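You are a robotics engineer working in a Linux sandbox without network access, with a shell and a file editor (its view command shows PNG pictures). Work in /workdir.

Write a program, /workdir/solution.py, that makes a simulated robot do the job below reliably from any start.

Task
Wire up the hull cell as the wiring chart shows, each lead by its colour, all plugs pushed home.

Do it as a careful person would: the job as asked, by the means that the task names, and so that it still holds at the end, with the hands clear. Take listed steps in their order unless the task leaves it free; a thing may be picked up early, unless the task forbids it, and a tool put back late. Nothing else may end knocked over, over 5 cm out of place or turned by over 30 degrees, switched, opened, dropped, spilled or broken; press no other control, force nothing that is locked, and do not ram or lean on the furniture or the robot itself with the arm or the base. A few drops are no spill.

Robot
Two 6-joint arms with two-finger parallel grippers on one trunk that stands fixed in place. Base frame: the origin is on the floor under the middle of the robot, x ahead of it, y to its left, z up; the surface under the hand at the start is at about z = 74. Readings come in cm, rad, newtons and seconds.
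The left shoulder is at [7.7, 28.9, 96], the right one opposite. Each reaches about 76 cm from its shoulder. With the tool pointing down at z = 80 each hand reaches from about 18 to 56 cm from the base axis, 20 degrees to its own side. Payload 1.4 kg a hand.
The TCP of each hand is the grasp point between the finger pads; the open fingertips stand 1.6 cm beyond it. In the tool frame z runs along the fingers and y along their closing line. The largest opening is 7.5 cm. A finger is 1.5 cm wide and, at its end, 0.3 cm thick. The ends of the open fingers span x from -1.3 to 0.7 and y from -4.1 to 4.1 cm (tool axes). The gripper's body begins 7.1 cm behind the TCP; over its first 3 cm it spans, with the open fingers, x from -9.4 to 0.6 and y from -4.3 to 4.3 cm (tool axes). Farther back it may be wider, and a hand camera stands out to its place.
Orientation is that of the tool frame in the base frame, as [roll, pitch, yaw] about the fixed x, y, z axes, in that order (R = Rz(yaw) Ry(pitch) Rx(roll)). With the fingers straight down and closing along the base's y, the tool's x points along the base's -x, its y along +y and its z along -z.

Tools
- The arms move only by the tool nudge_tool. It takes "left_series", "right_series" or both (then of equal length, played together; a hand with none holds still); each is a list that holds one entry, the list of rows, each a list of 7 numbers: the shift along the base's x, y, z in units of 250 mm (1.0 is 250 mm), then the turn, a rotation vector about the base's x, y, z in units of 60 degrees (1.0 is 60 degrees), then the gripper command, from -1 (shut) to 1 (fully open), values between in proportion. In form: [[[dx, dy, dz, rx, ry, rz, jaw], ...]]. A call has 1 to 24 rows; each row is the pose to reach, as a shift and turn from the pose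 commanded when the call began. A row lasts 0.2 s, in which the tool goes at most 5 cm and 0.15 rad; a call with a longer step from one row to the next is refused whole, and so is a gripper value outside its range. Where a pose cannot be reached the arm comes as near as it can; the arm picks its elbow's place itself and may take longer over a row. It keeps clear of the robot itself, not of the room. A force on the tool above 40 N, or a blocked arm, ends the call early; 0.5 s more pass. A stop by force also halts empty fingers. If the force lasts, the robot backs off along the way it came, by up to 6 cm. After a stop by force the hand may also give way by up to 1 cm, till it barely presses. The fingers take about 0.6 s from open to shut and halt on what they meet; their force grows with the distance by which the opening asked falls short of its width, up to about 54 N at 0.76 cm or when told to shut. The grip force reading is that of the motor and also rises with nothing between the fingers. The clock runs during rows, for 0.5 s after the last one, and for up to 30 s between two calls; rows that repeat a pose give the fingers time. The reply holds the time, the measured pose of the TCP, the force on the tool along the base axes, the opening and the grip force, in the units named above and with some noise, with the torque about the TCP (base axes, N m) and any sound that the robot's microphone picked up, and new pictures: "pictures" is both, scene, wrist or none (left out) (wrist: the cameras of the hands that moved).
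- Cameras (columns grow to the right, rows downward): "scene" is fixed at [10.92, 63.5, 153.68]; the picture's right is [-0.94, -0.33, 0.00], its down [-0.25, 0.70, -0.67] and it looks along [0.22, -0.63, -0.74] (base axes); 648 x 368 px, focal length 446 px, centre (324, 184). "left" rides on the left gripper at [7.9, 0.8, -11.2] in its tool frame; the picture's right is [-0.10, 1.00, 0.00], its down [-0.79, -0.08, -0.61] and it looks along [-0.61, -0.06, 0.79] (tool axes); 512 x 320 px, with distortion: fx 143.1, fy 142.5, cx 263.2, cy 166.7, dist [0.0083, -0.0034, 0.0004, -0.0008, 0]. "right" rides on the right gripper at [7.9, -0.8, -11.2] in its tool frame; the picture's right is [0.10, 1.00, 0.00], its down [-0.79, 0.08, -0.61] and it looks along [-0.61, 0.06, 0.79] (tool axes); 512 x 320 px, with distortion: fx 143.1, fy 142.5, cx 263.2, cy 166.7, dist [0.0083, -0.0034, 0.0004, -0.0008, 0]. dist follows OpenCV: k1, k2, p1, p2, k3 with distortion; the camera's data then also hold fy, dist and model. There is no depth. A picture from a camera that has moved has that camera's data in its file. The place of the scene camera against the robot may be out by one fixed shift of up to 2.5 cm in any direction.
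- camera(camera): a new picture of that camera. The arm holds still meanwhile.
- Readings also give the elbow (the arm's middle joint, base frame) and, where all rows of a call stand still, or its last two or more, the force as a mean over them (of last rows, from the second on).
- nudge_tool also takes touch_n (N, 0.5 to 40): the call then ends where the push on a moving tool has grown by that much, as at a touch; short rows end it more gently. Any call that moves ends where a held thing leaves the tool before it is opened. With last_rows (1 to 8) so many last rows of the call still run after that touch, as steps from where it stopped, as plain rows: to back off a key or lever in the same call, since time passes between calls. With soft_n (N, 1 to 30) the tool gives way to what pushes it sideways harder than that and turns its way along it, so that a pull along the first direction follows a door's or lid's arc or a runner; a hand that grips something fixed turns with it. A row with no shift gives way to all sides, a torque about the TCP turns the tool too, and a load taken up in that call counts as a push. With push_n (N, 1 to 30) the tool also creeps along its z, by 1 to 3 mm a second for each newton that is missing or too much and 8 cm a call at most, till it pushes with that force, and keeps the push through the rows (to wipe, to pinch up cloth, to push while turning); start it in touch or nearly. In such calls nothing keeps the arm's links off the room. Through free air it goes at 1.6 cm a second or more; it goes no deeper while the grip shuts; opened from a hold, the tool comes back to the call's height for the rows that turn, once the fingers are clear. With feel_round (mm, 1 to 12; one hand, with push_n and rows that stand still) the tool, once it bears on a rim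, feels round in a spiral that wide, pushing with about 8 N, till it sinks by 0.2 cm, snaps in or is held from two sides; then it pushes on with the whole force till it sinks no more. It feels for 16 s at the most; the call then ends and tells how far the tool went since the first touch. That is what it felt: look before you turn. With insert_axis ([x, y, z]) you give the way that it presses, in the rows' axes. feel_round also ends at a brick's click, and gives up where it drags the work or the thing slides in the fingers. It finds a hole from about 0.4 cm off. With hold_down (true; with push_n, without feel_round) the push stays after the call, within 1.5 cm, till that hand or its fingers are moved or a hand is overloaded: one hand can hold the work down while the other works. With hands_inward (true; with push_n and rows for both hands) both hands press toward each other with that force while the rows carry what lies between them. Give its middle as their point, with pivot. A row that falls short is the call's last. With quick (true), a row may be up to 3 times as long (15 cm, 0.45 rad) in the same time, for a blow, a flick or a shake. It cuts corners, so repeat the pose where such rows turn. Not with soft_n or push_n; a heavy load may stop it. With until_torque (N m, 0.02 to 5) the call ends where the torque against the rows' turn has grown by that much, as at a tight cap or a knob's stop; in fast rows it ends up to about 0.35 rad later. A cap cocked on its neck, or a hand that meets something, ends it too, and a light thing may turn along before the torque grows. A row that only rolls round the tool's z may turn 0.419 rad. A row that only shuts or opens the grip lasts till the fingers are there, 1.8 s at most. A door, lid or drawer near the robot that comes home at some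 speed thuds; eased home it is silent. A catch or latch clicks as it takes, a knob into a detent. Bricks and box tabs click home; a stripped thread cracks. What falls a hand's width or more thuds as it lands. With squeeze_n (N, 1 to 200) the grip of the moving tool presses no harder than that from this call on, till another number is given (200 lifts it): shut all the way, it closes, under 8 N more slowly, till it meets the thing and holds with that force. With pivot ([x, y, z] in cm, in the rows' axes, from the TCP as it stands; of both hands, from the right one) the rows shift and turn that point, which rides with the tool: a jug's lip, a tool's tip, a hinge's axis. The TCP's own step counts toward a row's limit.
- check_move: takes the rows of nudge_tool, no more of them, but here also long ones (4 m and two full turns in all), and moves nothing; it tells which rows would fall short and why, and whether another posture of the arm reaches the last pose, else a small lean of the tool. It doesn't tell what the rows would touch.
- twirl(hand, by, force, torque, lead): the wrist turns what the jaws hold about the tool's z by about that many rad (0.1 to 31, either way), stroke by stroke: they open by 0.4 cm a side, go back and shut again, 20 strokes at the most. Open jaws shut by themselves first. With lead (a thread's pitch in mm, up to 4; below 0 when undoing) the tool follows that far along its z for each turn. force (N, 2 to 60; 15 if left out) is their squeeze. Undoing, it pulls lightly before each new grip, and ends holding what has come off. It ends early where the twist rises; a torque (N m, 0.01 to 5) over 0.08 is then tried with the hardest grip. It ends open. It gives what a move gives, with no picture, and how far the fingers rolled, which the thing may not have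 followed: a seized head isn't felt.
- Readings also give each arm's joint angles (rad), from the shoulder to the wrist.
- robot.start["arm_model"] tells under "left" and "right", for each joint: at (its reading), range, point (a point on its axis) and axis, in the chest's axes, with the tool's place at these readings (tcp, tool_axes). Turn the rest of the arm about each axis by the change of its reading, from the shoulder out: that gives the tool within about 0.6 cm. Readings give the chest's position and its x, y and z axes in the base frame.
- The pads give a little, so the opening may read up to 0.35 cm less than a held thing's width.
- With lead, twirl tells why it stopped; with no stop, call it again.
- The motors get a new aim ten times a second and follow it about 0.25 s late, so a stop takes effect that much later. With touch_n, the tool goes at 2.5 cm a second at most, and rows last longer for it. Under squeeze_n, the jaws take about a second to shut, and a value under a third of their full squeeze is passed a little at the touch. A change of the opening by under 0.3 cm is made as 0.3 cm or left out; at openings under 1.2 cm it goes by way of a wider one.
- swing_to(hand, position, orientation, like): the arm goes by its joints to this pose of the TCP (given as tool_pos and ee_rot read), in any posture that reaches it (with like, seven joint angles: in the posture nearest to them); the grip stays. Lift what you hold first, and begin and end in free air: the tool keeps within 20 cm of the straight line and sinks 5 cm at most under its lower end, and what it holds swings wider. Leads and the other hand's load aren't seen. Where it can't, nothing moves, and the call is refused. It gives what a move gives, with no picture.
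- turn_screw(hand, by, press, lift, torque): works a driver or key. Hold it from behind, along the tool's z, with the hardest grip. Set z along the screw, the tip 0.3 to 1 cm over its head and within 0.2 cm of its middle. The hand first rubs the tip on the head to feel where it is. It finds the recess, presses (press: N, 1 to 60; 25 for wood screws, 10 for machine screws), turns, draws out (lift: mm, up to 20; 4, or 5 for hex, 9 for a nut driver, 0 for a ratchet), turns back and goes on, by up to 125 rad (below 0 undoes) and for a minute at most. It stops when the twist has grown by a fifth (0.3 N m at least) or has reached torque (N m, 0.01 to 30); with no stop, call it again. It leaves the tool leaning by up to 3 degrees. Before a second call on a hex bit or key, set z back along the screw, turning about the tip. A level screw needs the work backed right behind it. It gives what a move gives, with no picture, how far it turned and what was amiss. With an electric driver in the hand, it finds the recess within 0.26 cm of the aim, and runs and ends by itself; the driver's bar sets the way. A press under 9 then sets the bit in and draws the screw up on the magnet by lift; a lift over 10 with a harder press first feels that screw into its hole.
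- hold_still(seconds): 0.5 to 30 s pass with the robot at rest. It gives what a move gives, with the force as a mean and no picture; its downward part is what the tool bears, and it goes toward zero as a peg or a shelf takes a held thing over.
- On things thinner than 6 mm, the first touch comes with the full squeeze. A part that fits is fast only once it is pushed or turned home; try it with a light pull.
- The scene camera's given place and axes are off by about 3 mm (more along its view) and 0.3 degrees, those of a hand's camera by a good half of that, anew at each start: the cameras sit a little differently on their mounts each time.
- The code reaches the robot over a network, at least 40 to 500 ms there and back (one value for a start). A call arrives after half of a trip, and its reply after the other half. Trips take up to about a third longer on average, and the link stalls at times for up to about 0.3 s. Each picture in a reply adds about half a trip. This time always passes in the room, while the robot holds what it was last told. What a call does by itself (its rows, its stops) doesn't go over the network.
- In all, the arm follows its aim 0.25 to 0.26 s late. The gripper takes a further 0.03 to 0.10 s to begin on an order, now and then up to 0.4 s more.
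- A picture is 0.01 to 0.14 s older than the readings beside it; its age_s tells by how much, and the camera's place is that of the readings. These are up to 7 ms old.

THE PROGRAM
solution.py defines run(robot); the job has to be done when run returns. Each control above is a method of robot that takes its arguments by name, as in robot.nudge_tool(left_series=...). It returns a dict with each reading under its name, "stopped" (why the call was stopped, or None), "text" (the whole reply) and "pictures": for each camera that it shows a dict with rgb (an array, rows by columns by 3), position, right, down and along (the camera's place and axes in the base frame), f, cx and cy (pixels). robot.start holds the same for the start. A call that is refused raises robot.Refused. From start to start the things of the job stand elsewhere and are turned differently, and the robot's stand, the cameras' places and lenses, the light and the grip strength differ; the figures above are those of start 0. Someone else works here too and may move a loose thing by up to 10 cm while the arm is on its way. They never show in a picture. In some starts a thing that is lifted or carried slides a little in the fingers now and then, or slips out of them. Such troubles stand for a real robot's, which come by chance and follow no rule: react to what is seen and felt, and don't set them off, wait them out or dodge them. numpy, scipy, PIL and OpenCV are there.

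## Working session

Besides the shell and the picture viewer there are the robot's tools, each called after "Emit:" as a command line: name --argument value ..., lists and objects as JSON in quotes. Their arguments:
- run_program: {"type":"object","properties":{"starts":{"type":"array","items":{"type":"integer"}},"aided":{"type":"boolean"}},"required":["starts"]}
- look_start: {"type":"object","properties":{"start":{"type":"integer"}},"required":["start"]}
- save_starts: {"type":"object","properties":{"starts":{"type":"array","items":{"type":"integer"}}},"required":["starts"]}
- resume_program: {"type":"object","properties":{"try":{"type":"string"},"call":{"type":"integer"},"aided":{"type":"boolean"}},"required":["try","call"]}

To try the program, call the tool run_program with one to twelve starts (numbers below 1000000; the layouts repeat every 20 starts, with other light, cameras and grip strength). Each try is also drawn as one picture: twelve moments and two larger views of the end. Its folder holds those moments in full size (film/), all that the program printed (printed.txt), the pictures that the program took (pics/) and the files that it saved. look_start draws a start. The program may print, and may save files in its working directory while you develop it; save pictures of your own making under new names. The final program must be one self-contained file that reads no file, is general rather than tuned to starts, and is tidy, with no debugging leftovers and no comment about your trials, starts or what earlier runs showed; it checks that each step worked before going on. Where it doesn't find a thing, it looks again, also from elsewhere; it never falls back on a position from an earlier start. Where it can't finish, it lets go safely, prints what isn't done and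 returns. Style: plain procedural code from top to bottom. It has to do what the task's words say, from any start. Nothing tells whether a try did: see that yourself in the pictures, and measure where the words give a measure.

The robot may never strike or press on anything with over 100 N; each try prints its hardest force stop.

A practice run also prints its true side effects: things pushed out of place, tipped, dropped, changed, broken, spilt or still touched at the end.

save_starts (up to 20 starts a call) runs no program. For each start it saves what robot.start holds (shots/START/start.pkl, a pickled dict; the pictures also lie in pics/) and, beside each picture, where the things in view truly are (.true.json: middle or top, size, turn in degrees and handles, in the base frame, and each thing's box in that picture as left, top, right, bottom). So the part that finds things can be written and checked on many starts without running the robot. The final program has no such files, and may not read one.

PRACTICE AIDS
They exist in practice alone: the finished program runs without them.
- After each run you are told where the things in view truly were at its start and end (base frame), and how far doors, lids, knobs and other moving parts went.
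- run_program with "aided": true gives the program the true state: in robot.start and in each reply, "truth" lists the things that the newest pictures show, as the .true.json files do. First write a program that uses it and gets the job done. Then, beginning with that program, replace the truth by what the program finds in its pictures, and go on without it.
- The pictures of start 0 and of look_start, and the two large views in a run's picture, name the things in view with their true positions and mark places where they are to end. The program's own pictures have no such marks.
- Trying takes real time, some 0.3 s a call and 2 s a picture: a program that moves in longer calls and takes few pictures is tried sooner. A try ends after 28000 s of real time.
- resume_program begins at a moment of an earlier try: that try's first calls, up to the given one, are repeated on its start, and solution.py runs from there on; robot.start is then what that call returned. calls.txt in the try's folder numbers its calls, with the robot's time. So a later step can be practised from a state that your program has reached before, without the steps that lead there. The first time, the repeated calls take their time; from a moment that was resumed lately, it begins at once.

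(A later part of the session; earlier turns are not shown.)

```bash
cd /workdir; cat parts/f_motion.py parts/g_survey.py
```

```text
# ---------------------------------------------------------------- moving

class Trouble(Exception):
    """A step didn't work."""


def joints_for(job, hand, goal, near=None, margin=0.04):
    """The readings at which the tool truly is at goal, or None if it is out of reach."""
    arm, errors = job["arms"][hand], job["state"][arm_part(hand)]
    offsets = errors[:6] + arm["slack"]
    if near is None:
        away = goal[:3, 3] - 15 * goal[:3, 2] - arm["points"][0]
        near = np.array([-SIDE[hand] * np.arctan2(away[1], away[0]), 0.6, 1.2, 0.6, np.pi / 2, 0]) - offsets
    joints = solve(arm, shifted(goal, -errors[6:]), near + offsets)
    if joints is None or np.minimum(joints - offsets - arm["low"], arm["high"] - joints + offsets).min() < margin:
        return None
    return joints - offsets


def pose_at(job, hand, joints):
    return true_pose(job, hand, joints + job["arms"][hand]["slack"], job["state"])


@functools.cache
def hand_points(gap):
    """Points all over the fingers, the gripper's body, the wrist and the camera, in the tool frame."""
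    gap, shares = max(gap, 2 * HALF), np.linspace(0, 1, 6)[:, None]
    fingers = [a + shares * (b - a) for part in finger_shape(gap) for a, b in itertools.combinations(part, 2)]
    body = list(itertools.product(np.linspace(-9.4, 0.6, 5), np.linspace(-4.6, 4.6, 5), (-7.1, -10.1)))
    wrist = [circle(z, 3.8, 8)[:, ::-1] - (4.4, 0, 0) for z in (-13, -17, -21)]
    camera = list(itertools.product((4.5, 7.2, 9.9), (-2, 0, 2), (-10.3, -13.3)))
    return np.vstack(fingers + [body, camera] + wrist)


def obstacles(job, hand):
    """Boxes that a hand has to keep out of."""
    plugs = [(seated_pose(job, socket), (-BODY - SLEEVE - 1, -HALF, -HALF), (BODY, HALF, HALF))
             for socket in job["plugged"]]
    other = (tool_pose(job, OTHER[hand]), (-10, -5, -24), (10, 5, 2))
    return device_boxes(job) + plugs + [SLAB, other]


def clearance(tool, points, boxes):
    return min(box_distance(carry(tool, points), box).min() for box in boxes)


def deck_gap(job, hand, joints):
    """The hand's distance from the deck as the robot reckons it; the robot won't go where there is none."""
    return clearance(forward(job["arms"][hand], joints)[0], hand_points(2 * HALF), [SLAB])


def line_to(job, hand, start, goal, joints, margin=0.02):
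    """Joint angles along a straight line of the tool, or None."""
    step = difference(goal, start)
    count = int(max(np.linalg.norm(step[:3]) / 2, np.linalg.norm(step[3:]) / 0.1)) + 1
    path = []
    for share in np.arange(1, count + 1) / count:
        joints = joints_for(job, hand, between(start, goal, share), joints, margin)
        if joints is None:
            return None
        path.append(joints)
    return path


def sweep_to(start, goal):
    """Joint angles along a straight line of the joints."""
    count = int(np.abs(goal - start).sum() / 0.08) + 1
    return list(start + (goal - start) * (np.arange(1, count + 1) / count)[:, None])


def route(job, hand, goal, room):
    """A short path to goal that leaves room to everything known and doesn't stretch the held lead."""
    arm, start = job["arms"][hand], tool_pose(job, hand)
    end = joints_for(job, hand, goal, margin=0.02)
    if end is None:
        return None
    points, boxes, held = hand_points(arm["opening"]), obstacles(job, hand), arm["held"]
    if held:
        points = np.vstack([points, carry(held["grip"], [(x, 0, -HALF) for x in (-BODY, BODY, BODY + PIN)])])
    ends = [(frame[:3, 3], clearance(frame, points, boxes), carry(frame, points)[:, 2].min() - TABLE)
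            for frame in (start, goal)]
    least_gap = min(0.7, deck_gap(job, hand, arm["joints"]) - 0.1)

    def is_clear(path):
        for joints in path or []:
            tool = pose_at(job, hand, joints)
            if deck_gap(job, hand, joints) < least_gap:
                return False
            gain = [0.15 * np.linalg.norm(tool[:3, 3] - place) - 0.2 for place, _, _ in ends]
            if clearance(tool, points, boxes) < min(room, ends[0][1] + gain[0], ends[1][1] + gain[1]):
                return False
            if carry(tool, points)[:, 2].min() - TABLE < min(6.0, ends[0][2] + gain[0], ends[1][2] + gain[1]):
                return False
            if held and held["anchor"] is not None:
                if np.linalg.norm(tool[:3, 3] - held["anchor"]) > max(held["range"], *(
                        np.linalg.norm(place - held["anchor"]) + 1 for place, _, _ in ends)):
                    return False
        return path is not None

    path = line_to(job, hand, start, goal, arm["joints"])
    if is_clear(path):
        return path
    for height, inward in itertools.product((0, 84, 88, 93, 99, 105), (0, 0.5, 1)):
        ways = [shifted(frame, (inward * (30 - frame[0, 3]), 0, max(height - frame[2, 3], 0)))
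                for frame in (start, goal)]
        rise = line_to(job, hand, start, ways[0], arm["joints"], 0)
        fall = line_to(job, hand, goal, ways[1], end, 0)
        if is_clear(rise) and is_clear(fall):
            for across in (line_to(job, hand, *ways, rise[-1]), sweep_to(rise[-1], fall[-1])):
                if is_clear(across):
                    return rise + across + fall[::-1] + [end]
    return None


def nudge(job, hand, steps, **options):
    """Send rows given as shifts and rotation vectors from the pose now commanded."""
    jaw = np.clip(job["arms"][hand]["opening"] / 3.75 - 1, -1, 1)
    rows = [np.r_[step[:3] / 25, step[3:] / (60 * DEG), jaw].tolist() for step in steps]
    try:
        take_in(job, job["robot"].nudge_tool(**{hand + "_series": [rows]}, **options))
    except job["robot"].Refused as refusal:
        raise Trouble("a move was refused: " + str(refusal)) from refusal
    why = job["reply"]["stopped"] or next((key for key in job["reply"] if "out of reach" in key), None)
    if why:
        job["arms"][hand].update(aim=job["arms"][hand]["joints"], stopped=True)
        raise Trouble(str(why))


def drive(job, hand, aims):
    """Give the joints these aims one after another."""
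    arm = job["arms"][hand]
    aims = list(np.clip(aims, arm["low"] + 0.025, arm["high"] - 0.025))
    rows, frames = [arm["aim"]], [forward(arm, arm["aim"])[0]]
    for aim in aims + aims[-1:]:
        step, last = difference(forward(arm, aim)[0], frames[-1]), rows[-1]
        count = int(max(np.linalg.norm(step[:3]) / 4.5, np.linalg.norm(step[3:]) / 0.135,
                        abs(aim[2] - last[2]) / (0.03 + 0.04 * aim[2] ** 2))) + 1    # a stretched arm swings easily
        rows += [last + (aim - last) * k / count for k in range(1, count + 1)]
        frames += [forward(arm, row)[0] for row in rows[-count:]]
    for first in range(0, len(rows) - 1, 24):
        nudge(job, hand, [difference(frame, frames[first]) for frame in frames[first + 1:first + 25]])
    arm["aim"] = aims[-1]


def follow(job, hand, path):
    """Run along joint angles; each joint is aimed past its goal by what friction and play will take."""
    arm = job["arms"][hand]
    aims, joints, lead = [], arm["joints"] + arm["lash"], np.clip(arm["aim"] - arm["joints"], -FRICTION, FRICTION)
    for goal in path:
        moves = np.abs(goal - joints) > 0.0015
        lead = np.where(moves, np.sign(goal - joints) * (FRICTION + BACKLASH), lead)
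        joints = np.where(moves, goal, joints)
        aims.append(joints + lead)
    drive(job, hand, aims)
    note("lag", hand, (arm["aim"] - arm["joints"]) * 1e3)


def slide(job, hand, goal):
    """Go in a straight line, as far as it is in reach."""
    start = tool_pose(job, hand)
    for share in (1, 0.8, 0.6, 0.4):
        path = line_to(job, hand, start, between(start, goal, share), job["arms"][hand]["joints"], 0)
        if path is not None:
            return follow(job, hand, path)
    return None


def travel(job, hand, goal):
    path = route(job, hand, goal, 2.0) or route(job, hand, goal, 1.0) or route(job, hand, goal, 0.2)
    if path is None:
        raise Trouble("there is no clear way")
    follow(job, hand, path)
    job["arms"][hand]["droop"] *= 0.5
    if distance_between(tool_pose(job, hand), goal) > 3:
        job["arms"][hand]["stopped"] = True
        raise Trouble("the hand didn't get there")


def shake(job, hand, middle, rows, ramp):
    """Aim at middle with a slight, dying shake that frees the joints of their friction.

    The joints swing against one another, so that the tool itself hardly does.
    """
    arm, count = job["arms"][hand], np.arange(rows)
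    slope = jacobian(arm, middle)[1][:3] * [[1], [1], [2]]
    swings = [FRICTION * (first, 1, *rest) for first, *rest in itertools.product((1, -1), repeat=5)]
    swing = min(swings, key=lambda swing: np.linalg.norm(slope @ swing))
    shares, sizes = np.minimum((count + 1) / ramp, 1), np.linspace(3.0, 0.4, rows) * (-1) ** count
    aims = [arm["aim"] + (middle - arm["aim"]) * share + size * swing for share, size in zip(shares, sizes)]
    drive(job, hand, aims + [middle])


def find_aim(job, hand):
    """After a stop it isn't known what the joints aim at. In free air, shaken loose, they show it."""
    arm = job["arms"][hand]
    if arm["stopped"]:
        shake(job, hand, arm["aim"], 11, 1)
        say("AIM", hand, (arm["aim"] - arm["joints"]) * 1e3)
        arm.update(aim=arm["joints"], stopped=bool(arm["held"]))


def settle(job, hand, goal, tolerance):
    """Bring the tool exactly to a nearby goal in free air, and learn how far the joints droop there."""
    arm = job["arms"][hand]
    joints = joints_for(job, hand, goal, arm["joints"], 0)
    if joints is None:
        raise Trouble("a pose is out of reach")
    if distance_between(tool_pose(job, hand), goal) > 3:
        slide(job, hand, goal)
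    for _ in range(3):
        shake(job, hand, joints + arm["droop"], 13, 4)
        arm["droop"] = np.clip(arm["droop"] + 0.6 * (joints - arm["joints"]), -2 * FRICTION, 2 * FRICTION)
        note("settle", hand, difference(goal, tool_pose(job, hand))[:3], arm["droop"] * 1e3)
        if distance_between(tool_pose(job, hand), goal) < tolerance:
            return
    if distance_between(tool_pose(job, hand), goal) > 1:
        raise Trouble("the hand didn't get there")


def set_fingers(job, hand, opening, squeeze=200):
    job["arms"][hand]["opening"] = opening
    nudge(job, hand, [np.zeros(6)] * 3, squeeze_n=squeeze)


def look(job, hand, search=()):
    """Take a picture with a hand's camera, and learn from the sockets that it shows."""
    if job["arms"][hand]["joints"][2] < 1.3:
        take_in(job, job["robot"].hold_still(seconds=0.8))
    view = job["view"] = new_view(job, hand, job["robot"].camera(camera=hand)["pictures"][hand])
    sight_sockets(job, view, search)
    seen(job, view)
    return view


# ---------------------------------------------------------------- getting to know the bench

def rise(job, hand, height=84.0):
    """Lift the hand, slanting away from what stands close by."""
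    tool, boxes = tool_pose(job, hand), obstacles(job, hand)
    points, up = hand_points(job["arms"][hand]["opening"]), height - tool[2, 3]
    if up > 1.5:
        goals = [shifted(tool, (slant * up, 0, up)) for slant in (0, 0.4, -0.4, 0.8, -0.8)]
        slide(job, hand, max(goals, key=lambda goal: min(
            [1.5] + [clearance(between(tool, goal, share), points, boxes) for share in (0.3, 0.6, 1)])))
    find_aim(job, hand)


def park(job, hand):
    if SIDE[hand] * tool_pose(job, hand)[1, 3] < 40 or tool_pose(job, hand)[2, 3] < 97:
        rise(job, hand)
        travel(job, hand, hand_pose((27, 44 * SIDE[hand], 101), -20 * DEG * SIDE[hand]))


def look_from(job, hand, goal, search=()):
    """The view from goal, or None if the hand can't get there."""
    try:
        park(job, OTHER[hand])
        rise(job, hand)
        job["arms"][hand]["opening"] = 7.5
        travel(job, hand, goal)
    except Trouble as trouble:
        note("look_from", trouble)
        return None
    return look(job, hand, search)


def survey(job):
    """Find the devices, and by the sight of their sockets from many postures how the arms truly stand."""
    prior, covariance, sightings = job["state"].copy(), job["covariance"], []
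    for hand in HANDS:
        offsets = []
        for x, y, z, yaw, tilt in ((30, 12, 94, 0, 45), (32, -10, 94, -10, 40), (32, 0, 96, -30, 25),
                                   (34, 16, 94, 25, 35), (35, 14, 85, -25, 45), (35, -6, 85, 0, 45),
                                   (32, -14, 88, -55, 40)):
            view = look_from(job, hand, hand_pose((x, y * SIDE[hand], z), yaw * SIDE[hand] * DEG, tilt * DEG), DEVICES)
            if view:
                sightings.append(view["sighting"])
                offsets.append(finger_offset(view))
        offset = np.median([offset for offset in offsets if offset is not None] or [0])
        job["arms"][hand]["mount"] = shifted(job["arms"][hand]["mount"], (0, -offset, 0))
        note("mount", offset, offsets)
    if len(job["found"]) < len(DEVICES):
        raise Trouble("a device is not to be seen")
    absorb(job, sightings, np.r_[prior[:18], job["state"][18:]], covariance)


def edges_in(job, view):
    """The x and the y at which the light table top gives way to the darker floor, toward the robot and on the right."""
    xs, ys = np.arange(40, 12, -0.5), np.arange(5, -55, -0.5)
    spots = np.stack(np.meshgrid(xs, ys, TABLE, indexing="ij"), -1)[:, :, 0]
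    bright = sample(cv2.morphologyEx(view["bright"], cv2.MORPH_CLOSE, np.ones((13, 13))), pixels_of(view, spots))
    bright, edges = np.ma.array(bright, mask=~in_sight(job, view, spots, 70)), []
    for lines, places in ((bright[:, ys > -20].T, xs), (bright[xs > 25], ys)):
        fall = np.r_[np.ma.median(lines[:, 4:] / (lines[:, :-4] + 0.01), axis=0).filled(1), 0]
        first = np.argmax(fall < 0.72)
        edges.append(places[first + 2 + np.argmin(fall[first:first + 5])])
    return edges


def find_edges(job):
    for y in (-12, -18, -6):
        view = look_from(job, "right", hand_pose((31, y, 90), -80 * DEG))
        if view:
            job["edges"] = edges_in(job, view)
            say("edges", job["edges"])
            note_plugs(job, view)
            return


def is_missing(job, colour):
    return len(free_sockets(job, colour)) > len(loose_plugs(job, colour))


def hand_for(job, y):
    """The hand to look with at y: the one that is at work, if it reaches so far."""
    hand = min(HANDS, key=lambda hand: tool_pose(job, hand)[2, 3])
    return hand if SIDE[hand] * y > -12 else OTHER[hand]


def look_over(job, chance):
    """Look from where most is to be seen of the ground, each spot of which counts by its chance."""
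    view, options = dict(job["view"], gap=7.5), []
    chance = chance * np.where(is_on_table(job, GROUND), 1, 0.01)
    for station in itertools.product(range(28, 47, 6), range(-32, 49, 8), (0, 45, -45, 85, -85)):
        tool = hand_pose((*station[:2], 85), station[2] * DEG)
        view.update(tool=tool, camera=tool @ job["arms"][view["hand"]]["mount"])
        gain = chance[in_sight(job, dict(view, covers=hand_covers(view)), GROUND, 30)].sum()
        gain /= 1 + job["stations"][-12:].count(station)
        options += [(gain / (50 + distance_between(tool, tool_pose(job, hand))), station, hand, tool) for hand in HANDS]
    options = (option for option in sorted(options, key=lambda option: -option[0])
               if can_stand(job, option[2], [option[3]], 7.5, 3))
    for _, station, hand, tool in itertools.islice(options, 4):
        job["stations"].append(station)
        view = look_from(job, hand, tool)
        if view:
            note_plugs(job, view)
            return


def search(job, colours):
    """Take one more look for plugs of these colours."""
    leads = [job["leads"][colour] for colour in colours]
    look_over(job, sum(lead["chance"] / lead["chance"].sum() for lead in leads))
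    for lead in leads:
        lead["looks"] += 1
```

```bash
cd /workdir; cat parts/h_plan.py
```

```text
# ---------------------------------------------------------------- choosing what to do next

def new_grip(skew, tilt, lean, firm=False, back=False, high=0.0):
    """A way to take a plug. The closing fingers take out the skew; only a firm grip serves for plugging in."""
    return {"skew": skew * DEG, "tilt": tilt * DEG, "lean": lean * DEG, "firm": firm, "back": back, "high": high,
            "opening": 3.0 + abs(skew) / 25, "bite": 0.9 if firm else 0.0,
            "cost": (skew / 25) ** 2 + abs(lean) / 10 + (0 if firm else abs(tilt) / 40 + high)}


def firm_grips():
    return [new_grip(skew, 46, lean, True) for skew in (0, 12, -12, 25, -25) for lean in (0, 15, -15)]


def shifting_grips():
    return [new_grip(skew, tilt, lean, False, back, high)
            for skew in (0, 20, -20, 40, -40) for tilt in (0, 20, -15, -30, 40) for lean in (0, 15, -15, 30, -30)
            for back in (False, True) for high in ((0, 0.55) if lean == 0 else (0,))]


def grasp_pose(plug, grip):
    """The tool's pose with the fingertips astride the plug, and the plug's pose in the tool once they shut."""
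    spot, yaw = carry(plug, (-grip["bite"], 0, 0)), heading(plug) + grip["skew"]
    facing = yaw + np.pi * grip["back"]
    tool = hand_pose((0, 0, 0), facing, grip["tilt"], grip["lean"])
    tool = shifted(tool, spot - carry(tool, (-0.3, 0, 1.0)))
    lowest = carry(tool, np.vstack(finger_shape(2 * HALF)))[:, 2].min()
    leaning = turn((0, 0, facing)) @ turn((grip["lean"], 0, 0))
    tool = shifted(tool, leaning[:, 2] * (spot[2] - HALF + grip["high"] - lowest) / leaning[2, 2])
    taken = pose(spot, leaning @ turn((0, 0, yaw - facing)) @ turn((0, -np.arcsin(plug[2, 0]), 0)))
    return tool, inverse(tool) @ taken @ pose((grip["bite"], 0, 0))


def lifted(tool, height, ahead=0.0):
    """The tool's pose moved up and forward within the plane between the fingers."""
    onward = np.cross(tool[:3, 1], (0, 0, 1))
    onward /= np.linalg.norm(onward)
    return shifted(tool, ahead * onward + height * np.cross(onward, tool[:3, 1]))


def can_stand(job, hand, tools, gap, margin=0.7):
    """Whether the hand can take all these poses with ease and without touching anything."""
    boxes, joints = obstacles(job, hand)[:-1], None
    if any(clearance(tool, hand_points(gap), boxes) < margin for tool in tools):
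        return False
    for tool in tools:
        joints = joints_for(job, hand, tool, joints, 0.06)
        if joints is None or joints[2] < 0.35 or deck_gap(job, hand, joints) < 1:
            return False
    return True


def hover_pose(job, hand, plug, grip):
    """A pose from which the camera looks closely and steeply down on the plug; or None."""
    for share in (0.3, 0.65, 1):
        tool = lifted(grasp_pose(plug, dict(grip, tilt=share * grip["tilt"]))[0], 8, 2)
        if can_stand(job, hand, [tool], grip["opening"]):
            return tool
    return None


def other_things(plug, points):
    """How much there is of anything but the plug's own lead at each point, from 0 to 1; nan where it is hidden."""
    view = plug["view"]
    pixels = pixels_of(view, points)
    tones = [sample(view["tone"][colour], pixels, np.nan) for colour in CHART if colour != plug["colour"]]
    return np.where(outside(view["covers"], pixels) > 1, np.max(tones, axis=0), np.nan)


def clutter(job, plug, grip):
    """How much of other things lies where the fingertips come down: up to 1 for cords, more for another plug."""
    x, y, _ = carry(plug["pose"], (-grip["bite"], 0, 0))
    frame = flat_pose(x, y, TABLE + 0.4, heading(plug["pose"]) + grip["skew"])
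    finger = grip["opening"] / 2
    zone = np.array(list(itertools.product(np.linspace(-1.5, 1.0, 8), np.linspace(0.9, finger + 0.4, 6), [0])))
    worst = max(np.nan_to_num(other_things(plug, carry(frame, zone * (1, side, 1)))).mean() for side in (1, -1))
    swept = (frame, (-2.2, -finger - 0.9, -1), (1.7, finger + 0.9, 1))
    axis = np.linspace((-BODY - SLEEVE, 0, 0), (BODY + PIN, 0, 0), 10)
    near = sum(box_distance(carry(other["pose"], axis), swept).min() < 0
               for other in foreign_plugs(job, plug["colour"]))
    return min(3 * worst, 1) * (0.3 if grip["high"] else 1) + 0.6 * near


def likeness(grip, other):
    """How much alike two grips are, from 0 to 1."""
    steps = {"skew": 25 * DEG, "lean": 15 * DEG, "tilt": 60 * DEG, "high": 0.55}
    return max(1 - sum(abs(grip[key] - other[key]) / step for key, step in steps.items()), 0)


def misses_at(job, plug):
    return [miss for miss in job["misses"] if is_same(miss["plug"], plug)]


def choose_grip(job, hand, plug, grips, margin=0.7):
    """The cheapest of the grips that the hand can manage, as a step; or None."""
    misses = [miss for miss in misses_at(job, plug) if miss["hand"] == hand and not miss["socket"]]
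    kinds = {(grip["skew"], grip["high"]): grip for grip in grips}
    mess = {kind: clutter(job, plug, grip) if "view" in plug else 0 for kind, grip in kinds.items()}
    costs = [grip["cost"] + (9 if grip["firm"] else 5) * mess[grip["skew"], grip["high"]]
             + sum(1 + 2 * likeness(miss["grip"], grip) for miss in misses if miss["grip"]["firm"] == grip["firm"])
             for grip in grips]
    for k in np.argsort(costs, kind="stable"):
        tool = grasp_pose(plug["pose"], grips[k])[0]
        if can_stand(job, hand, [tool, lifted(tool, 5)], grips[k]["opening"], margin):
            hover = hover_pose(job, hand, plug["pose"], grips[k])
            if hover is not None:
                return {"cost": costs[k], "hand": hand, "plug": plug, "grip": grips[k], "hover": hover, "socket": None}
    return None


def socket_cost(job, hand, socket):
    """How awkward it is for the hand to push a plug into the socket; None if it can't."""
    held = grasp_pose(flat_pose(0, 0, TABLE + HALF, 0), firm_grips()[0])[1]
    joints = None
    for place in ((-6.5, 0, 3), (-2.1, 0, -2), (1, 0, 0)):
        joints = joints_for(job, hand, seated_pose(job, socket) @ pose(place) @ inverse(held), joints, 0.1)
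        if joints is None or joints[2] < 0.7:
            return None
    misses = sum((miss["hand"], miss["socket"]) == (hand, socket) for miss in job["misses"])
    return 3 * max(1.3 - joints[2], 0) + 1.5 * misses


def socket_costs(job, colour):
    costs = {(hand, socket): socket_cost(job, hand, socket) for hand in HANDS for socket in free_sockets(job, colour)}
    return {key: cost for key, cost in costs.items() if cost is not None}


def crowding(job, plug, socket):
    """How near to the loops of the finished leads the lead's other plug will come to lie."""
    others = [other for other in loose_plugs(job, plug["colour"]) if other is not plug]
    span = [seated_pose(job, taken)[1, 3] for taken in job["plugged"]]
    if not others or not span:
        return 0
    y, reach = seated_pose(job, socket)[1, 3], LEAD_LENGTH[plug["colour"]] - 6
    end = np.clip(others[0]["pose"][1, 3], y - reach, y + reach)
    return np.clip(8 - max(end - max(span), min(span) - end), 0, 12) / 5


def shove_risk(job, plug, spot, share):
    """How far the stiff cord may push the lead's other plug out of bounds when this one is carried to spot.

    That plug goes forward by up to the given share of what the two come nearer.
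    """
    colour = plug["colour"]
    if anchor_of(job, colour) is not None:
        return 0
    behind = plug["pose"] @ flat_pose(-LEAD_LENGTH[colour], 0, 0, np.pi)
    others = [other["pose"] for other in loose_plugs(job, colour) if not is_same(other, plug)]
    other = min(others, key=lambda other: distance_between(other, behind), default=behind)
    push = share * max(distance_between(plug["pose"], other) - np.linalg.norm((spot - other[:3, 3])[:2]), 0)
    x, y, _ = carry(other, (push, 0, 0))
    return np.clip(max(max(job["edges"][0], 17) + 3 - x, job["edges"][1] + 3 - y, y - job["span"][1] - 6), 0, push)


def plugging_steps(job, plug, sockets, margin=0.7):
    """For each hand the best way to take the plug straight to a socket; sockets holds what each costs."""
    steps, natural = [], free_sockets(job, plug["colour"])[0 if plug["pose"][1, 0] > 0 else -1]
    for hand in HANDS:
        costs = [(cost + 2.5 * (socket != natural), socket) for (by, socket), cost in sockets.items() if by == hand]
        step = choose_grip(job, hand, plug, firm_grips(), margin) if costs else None
        if step:
            steps.append(dict(step, socket=min(costs)[1], cost=step["cost"] + min(costs)[0], grip_cost=step["cost"]))
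    return steps


def steps_for(job, plug, sockets):
    """The ways to plug it in or, where it can't be gripped well as it lies, to shift it first.

    A step without a hand stands for drawing it out by its cord.
    """
    steps = plugging_steps(job, plug, sockets)
    best = min(steps, key=lambda step: step["grip_cost"], default={"cost": 0, "grip_cost": np.inf})
    lead = job["leads"][plug["colour"]]
    price = 2.5 + lead["shifts"]
    if best["grip_cost"] > price:
        price += max(best["cost"] - best["grip_cost"], 0)
        shifts = [choose_grip(job, hand, plug, shifting_grips()) for hand in HANDS]
        steps += [dict(step, cost=step["cost"] + price) for step in shifts if step]
        if lead["tugs"] < 6:
            steps.append({"cost": price + 2.9 + 1.5 * lead["tugs"], "hand": None, "plug": plug, "socket": None})
    return [dict(step, sockets=sockets) for step in steps]


def clearing_steps(job, step):
    """The ways to shift a plug that would lie under the step's socket or be buried by the lead's loop."""
    colour, steps = step["plug"]["colour"], []
    for plug in job["loose"] if step["socket"] else []:
        buried = plug["colour"] != colour and loop_gap(job, colour, plug["pose"]) < 4.5
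        tries = len(misses_at(job, plug)) + job["leads"][plug["colour"]]["shifts"]
        if plug is not step["plug"] and (buried or is_under(job, plug["pose"], step["socket"])) and tries < 4:
            steps += steps_for(job, plug, {})
    return steps


def loop_gap(job, colour, frame):
    """How far a plug lies from where the lead's loop will rest on the table once it is plugged in."""
    angles = np.linspace(0, np.pi, 21)[:, None]
    bulge = (-7 - 12 * np.sin(angles)) * (1, 0, 0)
    left, right = (carry(socket_pose(job["state"], socket), bulge) for socket in CHART[colour])
    return np.linalg.norm((left + (right - left) * (1 - np.cos(angles)) / 2 - frame[:3, 3])[:, :2], axis=1).min()


def is_under(job, frame, socket):
    ahead, side, _ = carry(inverse(socket_pose(job["state"], socket)), frame[:3, 3])
    return ahead > -9 and abs(side) < 5


def anchor_of(job, colour):
    """Where the cord leaves the lead's other plug if that is plugged in, or None."""
    taken = [socket for socket in CHART[colour] if socket in job["plugged"]]
    return carry(seated_pose(job, taken[0]), (-BODY - SLEEVE - 2, 0, 0)) if taken else None


def tether(job, colour):
    """The spot where the lead is held fast, or None, and how far its loose plug can go from there."""
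    anchor, lead = anchor_of(job, colour), job["leads"][colour]
    if lead["caught"] is None:
        return anchor, LEAD_LENGTH[colour]
    if anchor is None:
        return lead["caught"], lead["long_end"] + 1
    return lead["caught"], LEAD_LENGTH[colour] + 4 - np.linalg.norm(lead["caught"] - anchor)


def place_cost(job, plug, frame):
    """How poor a spot frame is for the plug: far off, crowded, or where a loop will come to lie."""
    colour, move = plug["colour"], frame[:3, 3] - plug["pose"][:3, 3]
    anchor, length = tether(job, colour)
    if anchor is not None and np.linalg.norm(carry(frame, (-6, 0, 0)) - anchor) > length - 9:
        return np.inf
    if np.linalg.norm(move) < 4 or any(is_under(job, frame, socket) for socket in SOCKETS):
        return np.inf
    patch = np.stack(np.meshgrid(np.linspace(-3, 3, 9), np.linspace(-3, 3, 9), -0.4), -1).reshape(-1, 3)
    cost = 20 * np.nan_to_num(other_things(plug, carry(frame, patch)), nan=0.05).mean()
    cost += 4 * shove_risk(job, plug, frame[:3, 3], 1)
    if anchor is not None:    # a slack cord bends and pushes the plug about
        cost += max(length - 11 - np.linalg.norm(frame[:3, 3] - anchor), 0) / 5
    cord = np.linspace(carry(frame, (2, 0, 0)), carry(plug["pose"], (-18, 0, 0)), 12)
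    cost += sum(max(5 - np.linalg.norm(cord - other["pose"][:3, 3], axis=1).min(), 0)
                for other in job["loose"] if other is not plug)
    earlier = job["order"][:job["order"].index(colour)]
    for other in CHART:
        if other in earlier or (other != colour and anchor_of(job, other) is not None):
            cost += np.clip(8 - loop_gap(job, other, frame), 0, 8) / 1.5
    return cost + (np.linalg.norm(move) + max(-move @ plug["pose"][:3, 0], 0) + 2 * max(move[0], 0)) / 10


def sprung_back(job, plug, frame):
    """The pose that a cord which is fast at its other end gives the plug when that is let go at frame."""
    anchor = tether(job, plug["colour"])[0]
    pulls = [] if anchor is None else [np.arctan2(*(frame[:3, 3] - anchor)[1::-1]), heading(plug["pose"])]
    return frame @ flat_pose(0, 0, 0, 0.3 * sum(wrapped(pull - heading(frame)) for pull in pulls))


def place_for(job, step):
    """The tool's pose for laying the plug on a clear spot, if possible one where it can be gripped firmly."""
    hand, plug, grip = step["hand"], step["plug"], step["grip"]
    sockets, places, best = socket_costs(job, plug["colour"]), [], (np.inf, None)
    (near, right), (low, high) = job["edges"], job["span"]
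    ys = np.arange(max(right + 6, low - 7), min(high, max(33, plug["pose"][1, 3])), 3)
    for x, y in itertools.product(np.arange(max(near + 5, 24), 49, 3), ys):
        for swing in (0, 30, -30, 60, -60, 90, -90) if abs(y - plug["pose"][1, 3]) < 27 else ():
            frame = flat_pose(x, y, TABLE + HALF, heading(plug["pose"]) + swing * DEG)
            places.append((place_cost(job, plug, frame) + abs(swing) / 90, frame))
    for cost, frame in sorted(places, key=lambda place: place[0])[:400]:
        tool = grasp_pose(frame @ flat_pose(0, 0, 0, -grip["skew"]), grip)[0]
        if cost < best[0] and can_stand(job, hand, [tool, lifted(tool, 7)], grip["opening"], 1.5):
            steps = plugging_steps(job, {"colour": plug["colour"], "pose": sprung_back(job, plug, frame)}, sockets, 2.5)
            cost += min([0.5 * step["grip_cost"] for step in steps], default=3 + abs(frame[0, 3] - 33) / 5)
            best = min(best, (cost, tool), key=lambda entry: entry[0])
    if best[1] is None:
        raise Trouble("there is no place for the plug")
    return best[1]


def leads_in_order(job):
    """The unfinished leads. One that is begun comes first; one that keeps failing has to wait."""
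    def rank(colour):
        return sum(miss["plug"]["colour"] == colour for miss in job["misses"]) // 5, len(free_sockets(job, colour))

    return sorted((colour for colour in job["order"] if free_sockets(job, colour)), key=rank)


def is_cornered(job, plug):
    """Whether the plug lies so near a device, the deck or the edge that moving its cord might take it out of reach."""
    spot = plug["pose"][:3, 3]
    room = min(spot[0] - max(job["edges"][0] - 1, 15), *(box_distance(spot, box) for box in device_boxes(job)))
    return len(misses_at(job, plug)) < 3 and room < 6


def best_step(job, plug, sockets):
    """The best thing to do with a plug, counting what becomes of the lead's other plug; as a list of one or none.

    Of a lead that is caught under a device, the short end has to wait.
    """
    caught = job["leads"][plug["colour"]]["caught"]
    is_short = caught is not None and np.linalg.norm(plug["pose"][:3, 3] - caught) < 16
    steps = [] if is_short and anchor_of(job, plug["colour"]) is None else steps_for(job, plug, sockets)
    for step in steps:
        step["cost"] += 10 * max(0.7 - plug["share"], 0)
        if step["socket"]:
            spot = carry(seated_pose(job, step["socket"]), (-9, 0, 0))
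            step["cost"] += crowding(job, plug, step["socket"]) + min(shove_risk(job, plug, spot, 0.6), 4)
        else:
            step["cost"] += 1
    return sorted(steps, key=lambda step: step["cost"])[:1]


def plan(job):
    """The next step: a plug, a hand, a grip and, unless it is only to be shifted, a socket. None if there is none.

    A lead of which only one plug can be gripped is hoisted by that one, which brings the other into the open.
    """
    for colour in leads_in_order(job):
        sockets = socket_costs(job, colour)
        steps = [step for plug in loose_plugs(job, colour) for step in best_step(job, plug, sockets)]
        handy = [step for step in steps if step["hand"]]
        cornered = [step for step in handy if is_cornered(job, step["plug"])]
        if steps:
            best = min(cornered or handy or steps, key=lambda step: step["cost"])
            best["hoist"] = len(handy) < 2 and anchor_of(job, colour) is None and job["leads"][colour]["caught"] is None
            return min(clearing_steps(job, best), key=lambda step: step["cost"], default=best)
    return None
```

```bash
cd /workdir; cat parts/i_pick.py parts/i_tug.py
```

```text
# ---------------------------------------------------------------- picking a plug up and putting it down

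def touch_down(job, hand, tool):
    """Lower the fingertips gently from just above till they rest on the table."""
    arm = job["arms"][hand]
    joints = joints_for(job, hand, tool, arm["joints"], 0)
    if joints is None:
        raise Trouble("a pose is out of reach")
    with contextlib.suppress(Trouble):    # a stop means that they are there
        shake(job, hand, joints + arm["droop"], 17, 14)


def hover(job, step):
    hand = step["hand"]
    park(job, OTHER[hand])
    job["arms"][hand]["opening"] = step["grip"]["opening"]
    if distance_between(tool_pose(job, hand), step["hover"]) > 4:
        rise(job, hand)
    travel(job, hand, step["hover"])


def go_to_plug(job, step):
    """See the plug from close by. Returns the step as it is best done then, or None if the plug isn't there."""
    hand, plug = step["hand"], step["plug"]
    hover(job, step)
    forget(job, plug)
    found = [other for other in note_plugs(job, look(job, hand)) if other["colour"] == plug["colour"]]
    if not any(is_same(other, plug) for other in found):
        job["decoys"].append(plug)
    near = min(found, key=lambda other: other["range"], default=None)
    if near is None or near["range"] > CLOSE:
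        return None
    steps = steps_for(job, near, step["sockets"])
    best = min(steps, key=lambda step: step["cost"] + 1.5 * (step["hand"] != hand), default=None)
    if best is None or best["hand"] != hand:
        raise Trouble("this hand can't take the plug well")
    return best


def see_lying(job, hand, plug):
    """The plug's pose as seen with the fingertips just above it."""
    view = without_shadows(look(job, hand))
    shifts = itertools.product([0], np.arange(-0.9, 0.91, 0.3), np.arange(-0.6, 0.61, 0.3))
    start = best_start(view, plug["colour"], plug["pose"], shifts, view["covers"])
    prior = plug["doubt"] + doubt(0.1, 0.3, 0.25, 0.02, 0.02, 0.03)
    close = fit_plug(view, plug["colour"], start, prior, view["covers"])
    note("close", close and (close["share"], (inverse(plug["pose"]) @ close["pose"])[:3, 3], close["pose"][:3, 3]))
    if close is None or close["share"] < 0.35:
        forget(job, plug)
        raise Trouble("the plug isn't where it was")
    return close["pose"]


def take_hold(job, hand, colour, grip, tail):
    """Note that the hand holds a lead: by its plug, or by the cord with that much of it beyond the fingers."""
    anchor, length = tether(job, colour)
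    job["arms"][hand]["held"] = {"colour": colour, "grip": grip, "anchor": anchor, "tail": tail,
                                 "range": length - 4 - tail, "from": tool_pose(job, hand)}
    job["leads"][colour]["looks"], job["views"] = 0, []


def pick(job, step):
    """Take the plug that the hand hovers over, and lift it."""
    hand, plug, grip = step["hand"], step["plug"], step["grip"]
    arm, tool = job["arms"][hand], grasp_pose(plug["pose"], grip)[0]
    above = 2.0 + grip["opening"] / 2 * abs(np.sin(grip["lean"]))
    arm["opening"] = grip["opening"]
    travel(job, hand, lifted(tool, 5))
    slide(job, hand, lifted(tool, above + 0.2))
    tool, held = grasp_pose(see_lying(job, hand, plug), grip)
    settle(job, hand, lifted(tool, above), 0.3)
    touch_down(job, hand, lifted(tool, 0.0 if grip["high"] else -0.25))
    error = difference(tool, tool_pose(job, hand))[:3]
    forget(job, plug)
    set_fingers(job, hand, 0, 10)    # gently first, since a hard pinch on two plugs flicks one away
    say("gently", arm["gap"], job["reply"][hand + "_grip_force"])
    widest = 1.46 if grip["firm"] else 1.75 if grip["lean"] else 1.5
    if 1.0 < arm["gap"] < widest + 0.05:
        set_fingers(job, hand, 0)
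    say("gripped", error, arm["gap"], job["reply"][hand + "_grip_force"])
    if not 1.0 < arm["gap"] < widest:
        raise Trouble("the fingers didn't shut on the plug alone")
    take_hold(job, hand, plug["colour"], held @ pose(error @ (tool @ held)[:3, :3] * (1, 0, 0.7)), 0)
    rise(job, hand, 83 if grip["firm"] else 81)
    check_hold(job, hand)


def check_hold(job, hand):
    arm = job["arms"][hand]
    if arm["gap"] < 0.9 and not arm["held"]["tail"]:
        raise Trouble("the plug has slipped out")


def see_held(job, view):
    """Measure how the held plug sits in the fingers."""
    held = job["arms"][view["hand"]]["held"]
    frame, fits = view["tool"] @ held["grip"], []
    start = best_start(view, held["colour"], frame, [(0, 0, lift) for lift in np.arange(-0.9, 0.61, 0.15)], [])
    across = 0.01 if held["colour"] == "black" else 0.06    # black doesn't show against the fingers
    prior = doubt(0.1, across, 0.2, 0.02, 0.015, 0.01)
    for pitch in np.array([0, 8, -8, 16, -16]) * DEG:
        fit = fit_plug(view, held["colour"], start @ pose((0, 0, 0), turn((0, pitch, 0))), prior, [])
        if fit:
            fits.append((fit["share"] - abs(pitch), fit["pose"]))
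    if not fits:
        raise Trouble("the held plug is not to be seen")
    change = inverse(frame) @ max(fits, key=lambda fit: fit[0])[1]
    say("held", np.array([fit[0] for fit in fits]), change[:3, 3], turn_vector(change[:3, :3]) / DEG)
    held["grip"] = held["grip"] @ change
    if held["grip"][2, 0] > np.cos(33.5 * DEG):    # to hold it level the gripper would have to lie on the table
        raise Trouble("the plug sits askew in the fingers")


def put_down(job, hand, tool):
    """Lay what is held on the table with the hand at this pose."""
    arm = job["arms"][hand]
    travel(job, hand, lifted(tool, 5))
    check_hold(job, hand)
    slide(job, hand, lifted(tool, 1.8))
    touch_down(job, hand, lifted(tool, 0.1))
    set_fingers(job, hand, 3.2)
    expect_plug(job, arm["held"]["colour"], tool[:3, 3])
    arm["held"] = None
    slide(job, hand, lifted(tool, 9))
    note_plugs(job, look(job, hand))


# ---------------------------------------------------------------- drawing a plug out by its cord

def find_caught(job):
    """Note of each lead that runs under a device, whose feet hold it there, where its shorter end comes out."""
    for (plug, other), box in itertools.product(itertools.permutations(job["loose"], 2), device_boxes(job)):
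        line = np.linspace(plug["pose"][:3, 3], other["pose"][:3, 3], 60)
        depth = box_distance(line + (0, 0, 4), box)
        if plug["colour"] == other["colour"] and depth.min() < -1.7 and 0 < depth.argmin() < 20:
            spot = line[np.argmax(depth < 0)]
            job["leads"][plug["colour"]].update(caught=spot, long_end=np.linalg.norm(line[-1] - spot))
            say("CAUGHT", plug["colour"], job["leads"][plug["colour"]]["caught"], depth.min())


def draw_through(job, hand):
    """Draw the slack of a caught lead through to the held end. Pulling steeply upward leaves the device standing."""
    held, tool = job["arms"][hand]["held"], tool_pose(job, hand)
    lead, (spot, length) = job["leads"][held["colour"]], tether(job, held["colour"])
    if lead["caught"] is not None and anchor_of(job, held["colour"]) is not None and not lead["drawn"]:
        nearest = min(DEVICES, key=lambda device: np.linalg.norm(device_pose(job["state"], device)[:3, 3] - spot))
        loosen_device(job, nearest, 1, 5 * DEG)
        way = np.array([-0.54, 0.1 * np.sign(tool[1, 3] - spot[1]), 0.83])
        slide(job, hand, pose(spot + (length + 3) * way, tool[:3, :3]))    # the arm gives by about 3 cm
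        say("DRAWN", tool_pose(job, hand)[:3, 3], length, job["reply"][hand + "_ft_force"])
        check_hold(job, hand)
        lead["drawn"] = True


def hanging_pose(job, hand, socket):
    """A pose of the hand from which the held lead hangs freely over a clear spot, a good way off the socket."""
    colour, shoulder = job["arms"][hand]["held"]["colour"], job["arms"][hand]["points"][0]

    def cost(frame):
        loops = sum(max(7 - loop_gap(job, other, frame), 0) for other in CHART if anchor_of(job, other) is not None)
        plugs = sum(max(9 - distance_between(frame, plug["pose"]), 0) for plug in foreign_plugs(job, colour))
        slack = abs(LEAD_LENGTH[colour] - 4 - distance_between(frame, seated_pose(job, socket)))
        under = any(is_under(job, frame, other) for other in SOCKETS)
        return loops + plugs + slack / 3 + abs(frame[0, 3] - 30) / 2 + 10 * under

    ys = np.arange(job["edges"][1] + 9, min(job["span"][1], 30), 3)
    frames = sorted((flat_pose(x, y, TABLE, 0) for x in (27, 30, 33) for y in ys), key=cost)
    for frame, tilt in itertools.product(frames, (90, 70, 110)):
        yaw = np.arctan2(*(frame[:3, 3] - shoulder)[1::-1])
        tool = hand_pose(carry(frame @ flat_pose(0, 0, 0, yaw), (3, 0, LEAD_LENGTH[colour] + 7)), yaw, tilt * DEG)
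        if can_stand(job, hand, [tool], 2 * HALF):
            return tool, frame[:3, 3]
    raise Trouble("there is no room to lift the lead")


def hoist(job, hand, socket):
    """Lift the held plug till the lead's other plug leaves the table; on the way to the socket it is let down again."""
    with contextlib.suppress(Trouble):    # the other plug can still be drawn out by its cord
        tool, spot = hanging_pose(job, hand, socket)
        say("HOIST", spot, tool[:3, 3])
        travel(job, hand, tool)
        take_in(job, job["robot"].hold_still(seconds=2))
        colour = job["arms"][hand]["held"]["colour"]
        expect_plug(job, colour, spot)
        job["loose"] = foreign_plugs(job, colour)
    check_hold(job, hand)


def toward(stretch, spot):
    """The stretch of cord, turned to point along the cord toward spot."""
    backward = carry(inverse(stretch["pose"]), spot)[0] < 0
    return dict(stretch, pose=stretch["pose"] @ flat_pose(0, 0, 0, np.pi * backward))


def other_end(job, colour, plug):
    """Where the lead's other end is, or else the middle of the table."""
    others = [other["pose"][:3, 3] for other in loose_plugs(job, colour) if other is not plug]
    return next(spot for spot in (anchor_of(job, colour), *others, np.array([35, 0, TABLE])) if spot is not None)


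def cord_end(stretches, start):
    """Where a plug that is not to be seen probably lies: beyond where its cord from start was last seen."""
    last = max(stretches, key=lambda stretch: np.linalg.norm(stretch["pose"][:3, 3] - start))
    return carry(toward(last, start)["pose"], (-10, 0, 0))


def cord_step(job, stretches, end):
    """The best way to take hold of the cord not far from its end; or None."""
    grips = [grip for grip in shifting_grips() if not (grip["skew"] or grip["high"]) and abs(grip["lean"]) < 20 * DEG]
    spots, steps = [plug["pose"][:3, 3] for plug in job["loose"]] + [end], []
    for stretch in sorted(stretches, key=lambda stretch: np.linalg.norm(stretch["pose"][:3, 3] - end)):
        tail, *gaps = (np.linalg.norm(stretch["pose"][:3, 3] - spot) for spot in [end] + spots)
        fresh = all(distance_between(stretch["pose"], step["plug"]["pose"]) > 1.4 for step in steps)
        if tail < 32 and min(gaps) > 5.5 and fresh:
            choices = [choose_grip(job, hand, toward(stretch, end), grips, 1.5) for hand in HANDS]
            steps += [dict(step, cost=step["cost"] + tail / 3) for step in choices if step]
    return min(steps, key=lambda step: step["cost"], default=None)


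def trailing(start, goal, end):
    """The pose in which the plug at end comes to lie when its cord is drawn from start to goal."""
    tail = np.linalg.norm(end - start)
    for spot in np.linspace(start, goal, 12):
        end = spot + (end - spot) * min(tail / np.linalg.norm(end - spot), 1)
    return flat_pose(*end[:2], TABLE + HALF, np.arctan2(*(end - goal)[1::-1]))


def cord_place(job, step, end):
    """The tool's pose to which the cord is to be drawn, and where that leaves its plug."""
    start, colour, places = step["plug"]["pose"][:3, 3], step["plug"]["colour"], []
    (anchor, length), tail, (near, right) = tether(job, colour), np.linalg.norm(end - start), job["edges"]
    xs, ys = np.arange(max(near + 5, 24), 49, 3), np.arange(right + 6, min(job["span"][1], 33), 3)
    for x, y in itertools.product(xs, ys):
        move = np.array([x - start[0], y - start[1], 0])
        frame, lying = shifted(step["plug"]["pose"], move), trailing(start, start + move, end)
        slack = anchor is None or np.linalg.norm(start + move - anchor) < max(
            length - 6 - 1.3 * tail, np.linalg.norm(start - anchor))
        if slack and move @ (end - start) < 0 and np.linalg.norm(move) < 28 and np.linalg.norm(lying[:3, 3] - end) > 4:
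            cost = abs(lying[0, 3] - 32) + max(right + 10 - lying[1, 3], lying[1, 3] - 33, 0) + np.linalg.norm(move) / 5
            cost += 3 * sum(is_under(job, place, socket) for place in (frame, lying) for socket in SOCKETS)
            places.append((cost + 3 * shove_risk(job, step["plug"], start + move, 1), frame, lying))
    grips = [dict(step["grip"], lean=share * step["grip"]["lean"], tilt=share * step["grip"]["tilt"])
             for share in (0, 0.5, 1)]
    for (_, frame, lying), grip in itertools.product(sorted(places, key=lambda place: place[0]), grips):
        tool = grasp_pose(frame, grip)[0]
        if can_stand(job, step["hand"], [tool, lifted(tool, 7)], step["grip"]["opening"], 1.5):
            return tool, lying
    raise Trouble("there is no room to draw the cord")


def draw_cord(job, step, end):
    """Grip the cord, draw it to a clear place and lay it down."""
    hand, grip, colour, frame = step["hand"], step["grip"], step["plug"]["colour"], step["plug"]["pose"]
    hover(job, step)
    frames = [stretch["pose"] for stretch in cords_in(job, without_shadows(look(job, hand)), colour)]
    near = min(frames, key=lambda other: distance_between(other, frame), default=None)
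    if near is None or distance_between(near, frame) > 3:
        raise Trouble("the cord isn't where it was")
    frame[:3, 3] -= near[:3, 1] * carry(inverse(near), frame[:3, 3])[1]
    (tool, held), (goal, lying) = grasp_pose(frame, grip), cord_place(job, step, end)
    travel(job, hand, lifted(tool, 5))
    settle(job, hand, lifted(tool, 2.8), 0.3)
    touch_down(job, hand, lifted(tool, -0.25))
    set_fingers(job, hand, 0)
    say("cord gripped", job["arms"][hand]["gap"], goal[:2, 3], lying[:2, 3])
    if job["arms"][hand]["gap"] < 0.08:
        raise Trouble("the fingers missed the cord")
    take_hold(job, hand, colour, held, 1.3 * np.linalg.norm(end - frame[:3, 3]))
    job["loose"] = [plug for plug in job["loose"]
                    if plug["colour"] != colour or np.linalg.norm(plug["pose"][:3, 3] - end) > 8]
    rise(job, hand, 80)
    put_down(job, hand, goal)
    expect_plug(job, colour, lying[:3, 3])


def tug(job, colour, plug):
    """Draw a plug into the open that can't be gripped where it lies or, given as None, can't be seen."""
    job["leads"][colour]["tugs"] += 1
    start = other_end(job, colour, plug)
    end = plug["pose"][:3, 3] if plug else GROUND[job["leads"][colour]["chance"].argmax()]
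    for share in (0.25, 0.6):
        look_over(job, ground_near(end + share * (start - end)))
        if not plug and not is_missing(job, colour):
            return
        stretches = [stretch for view in job["views"][-8:] for stretch in cords_in(job, view, colour)]
        end = cord_end(stretches, start) if stretches and not plug else end
        step = cord_step(job, stretches, end)
        say("TUG", colour, end, len(stretches), step and (step["hand"], step["plug"]["pose"][:2, 3], step["cost"]))
        if step:
            try:
                draw_cord(job, step, end)
            except Trouble as trouble:
                say("TROUBLE", trouble)
                job["misses"].append(step)
                free_hand(job, step)
            return
```

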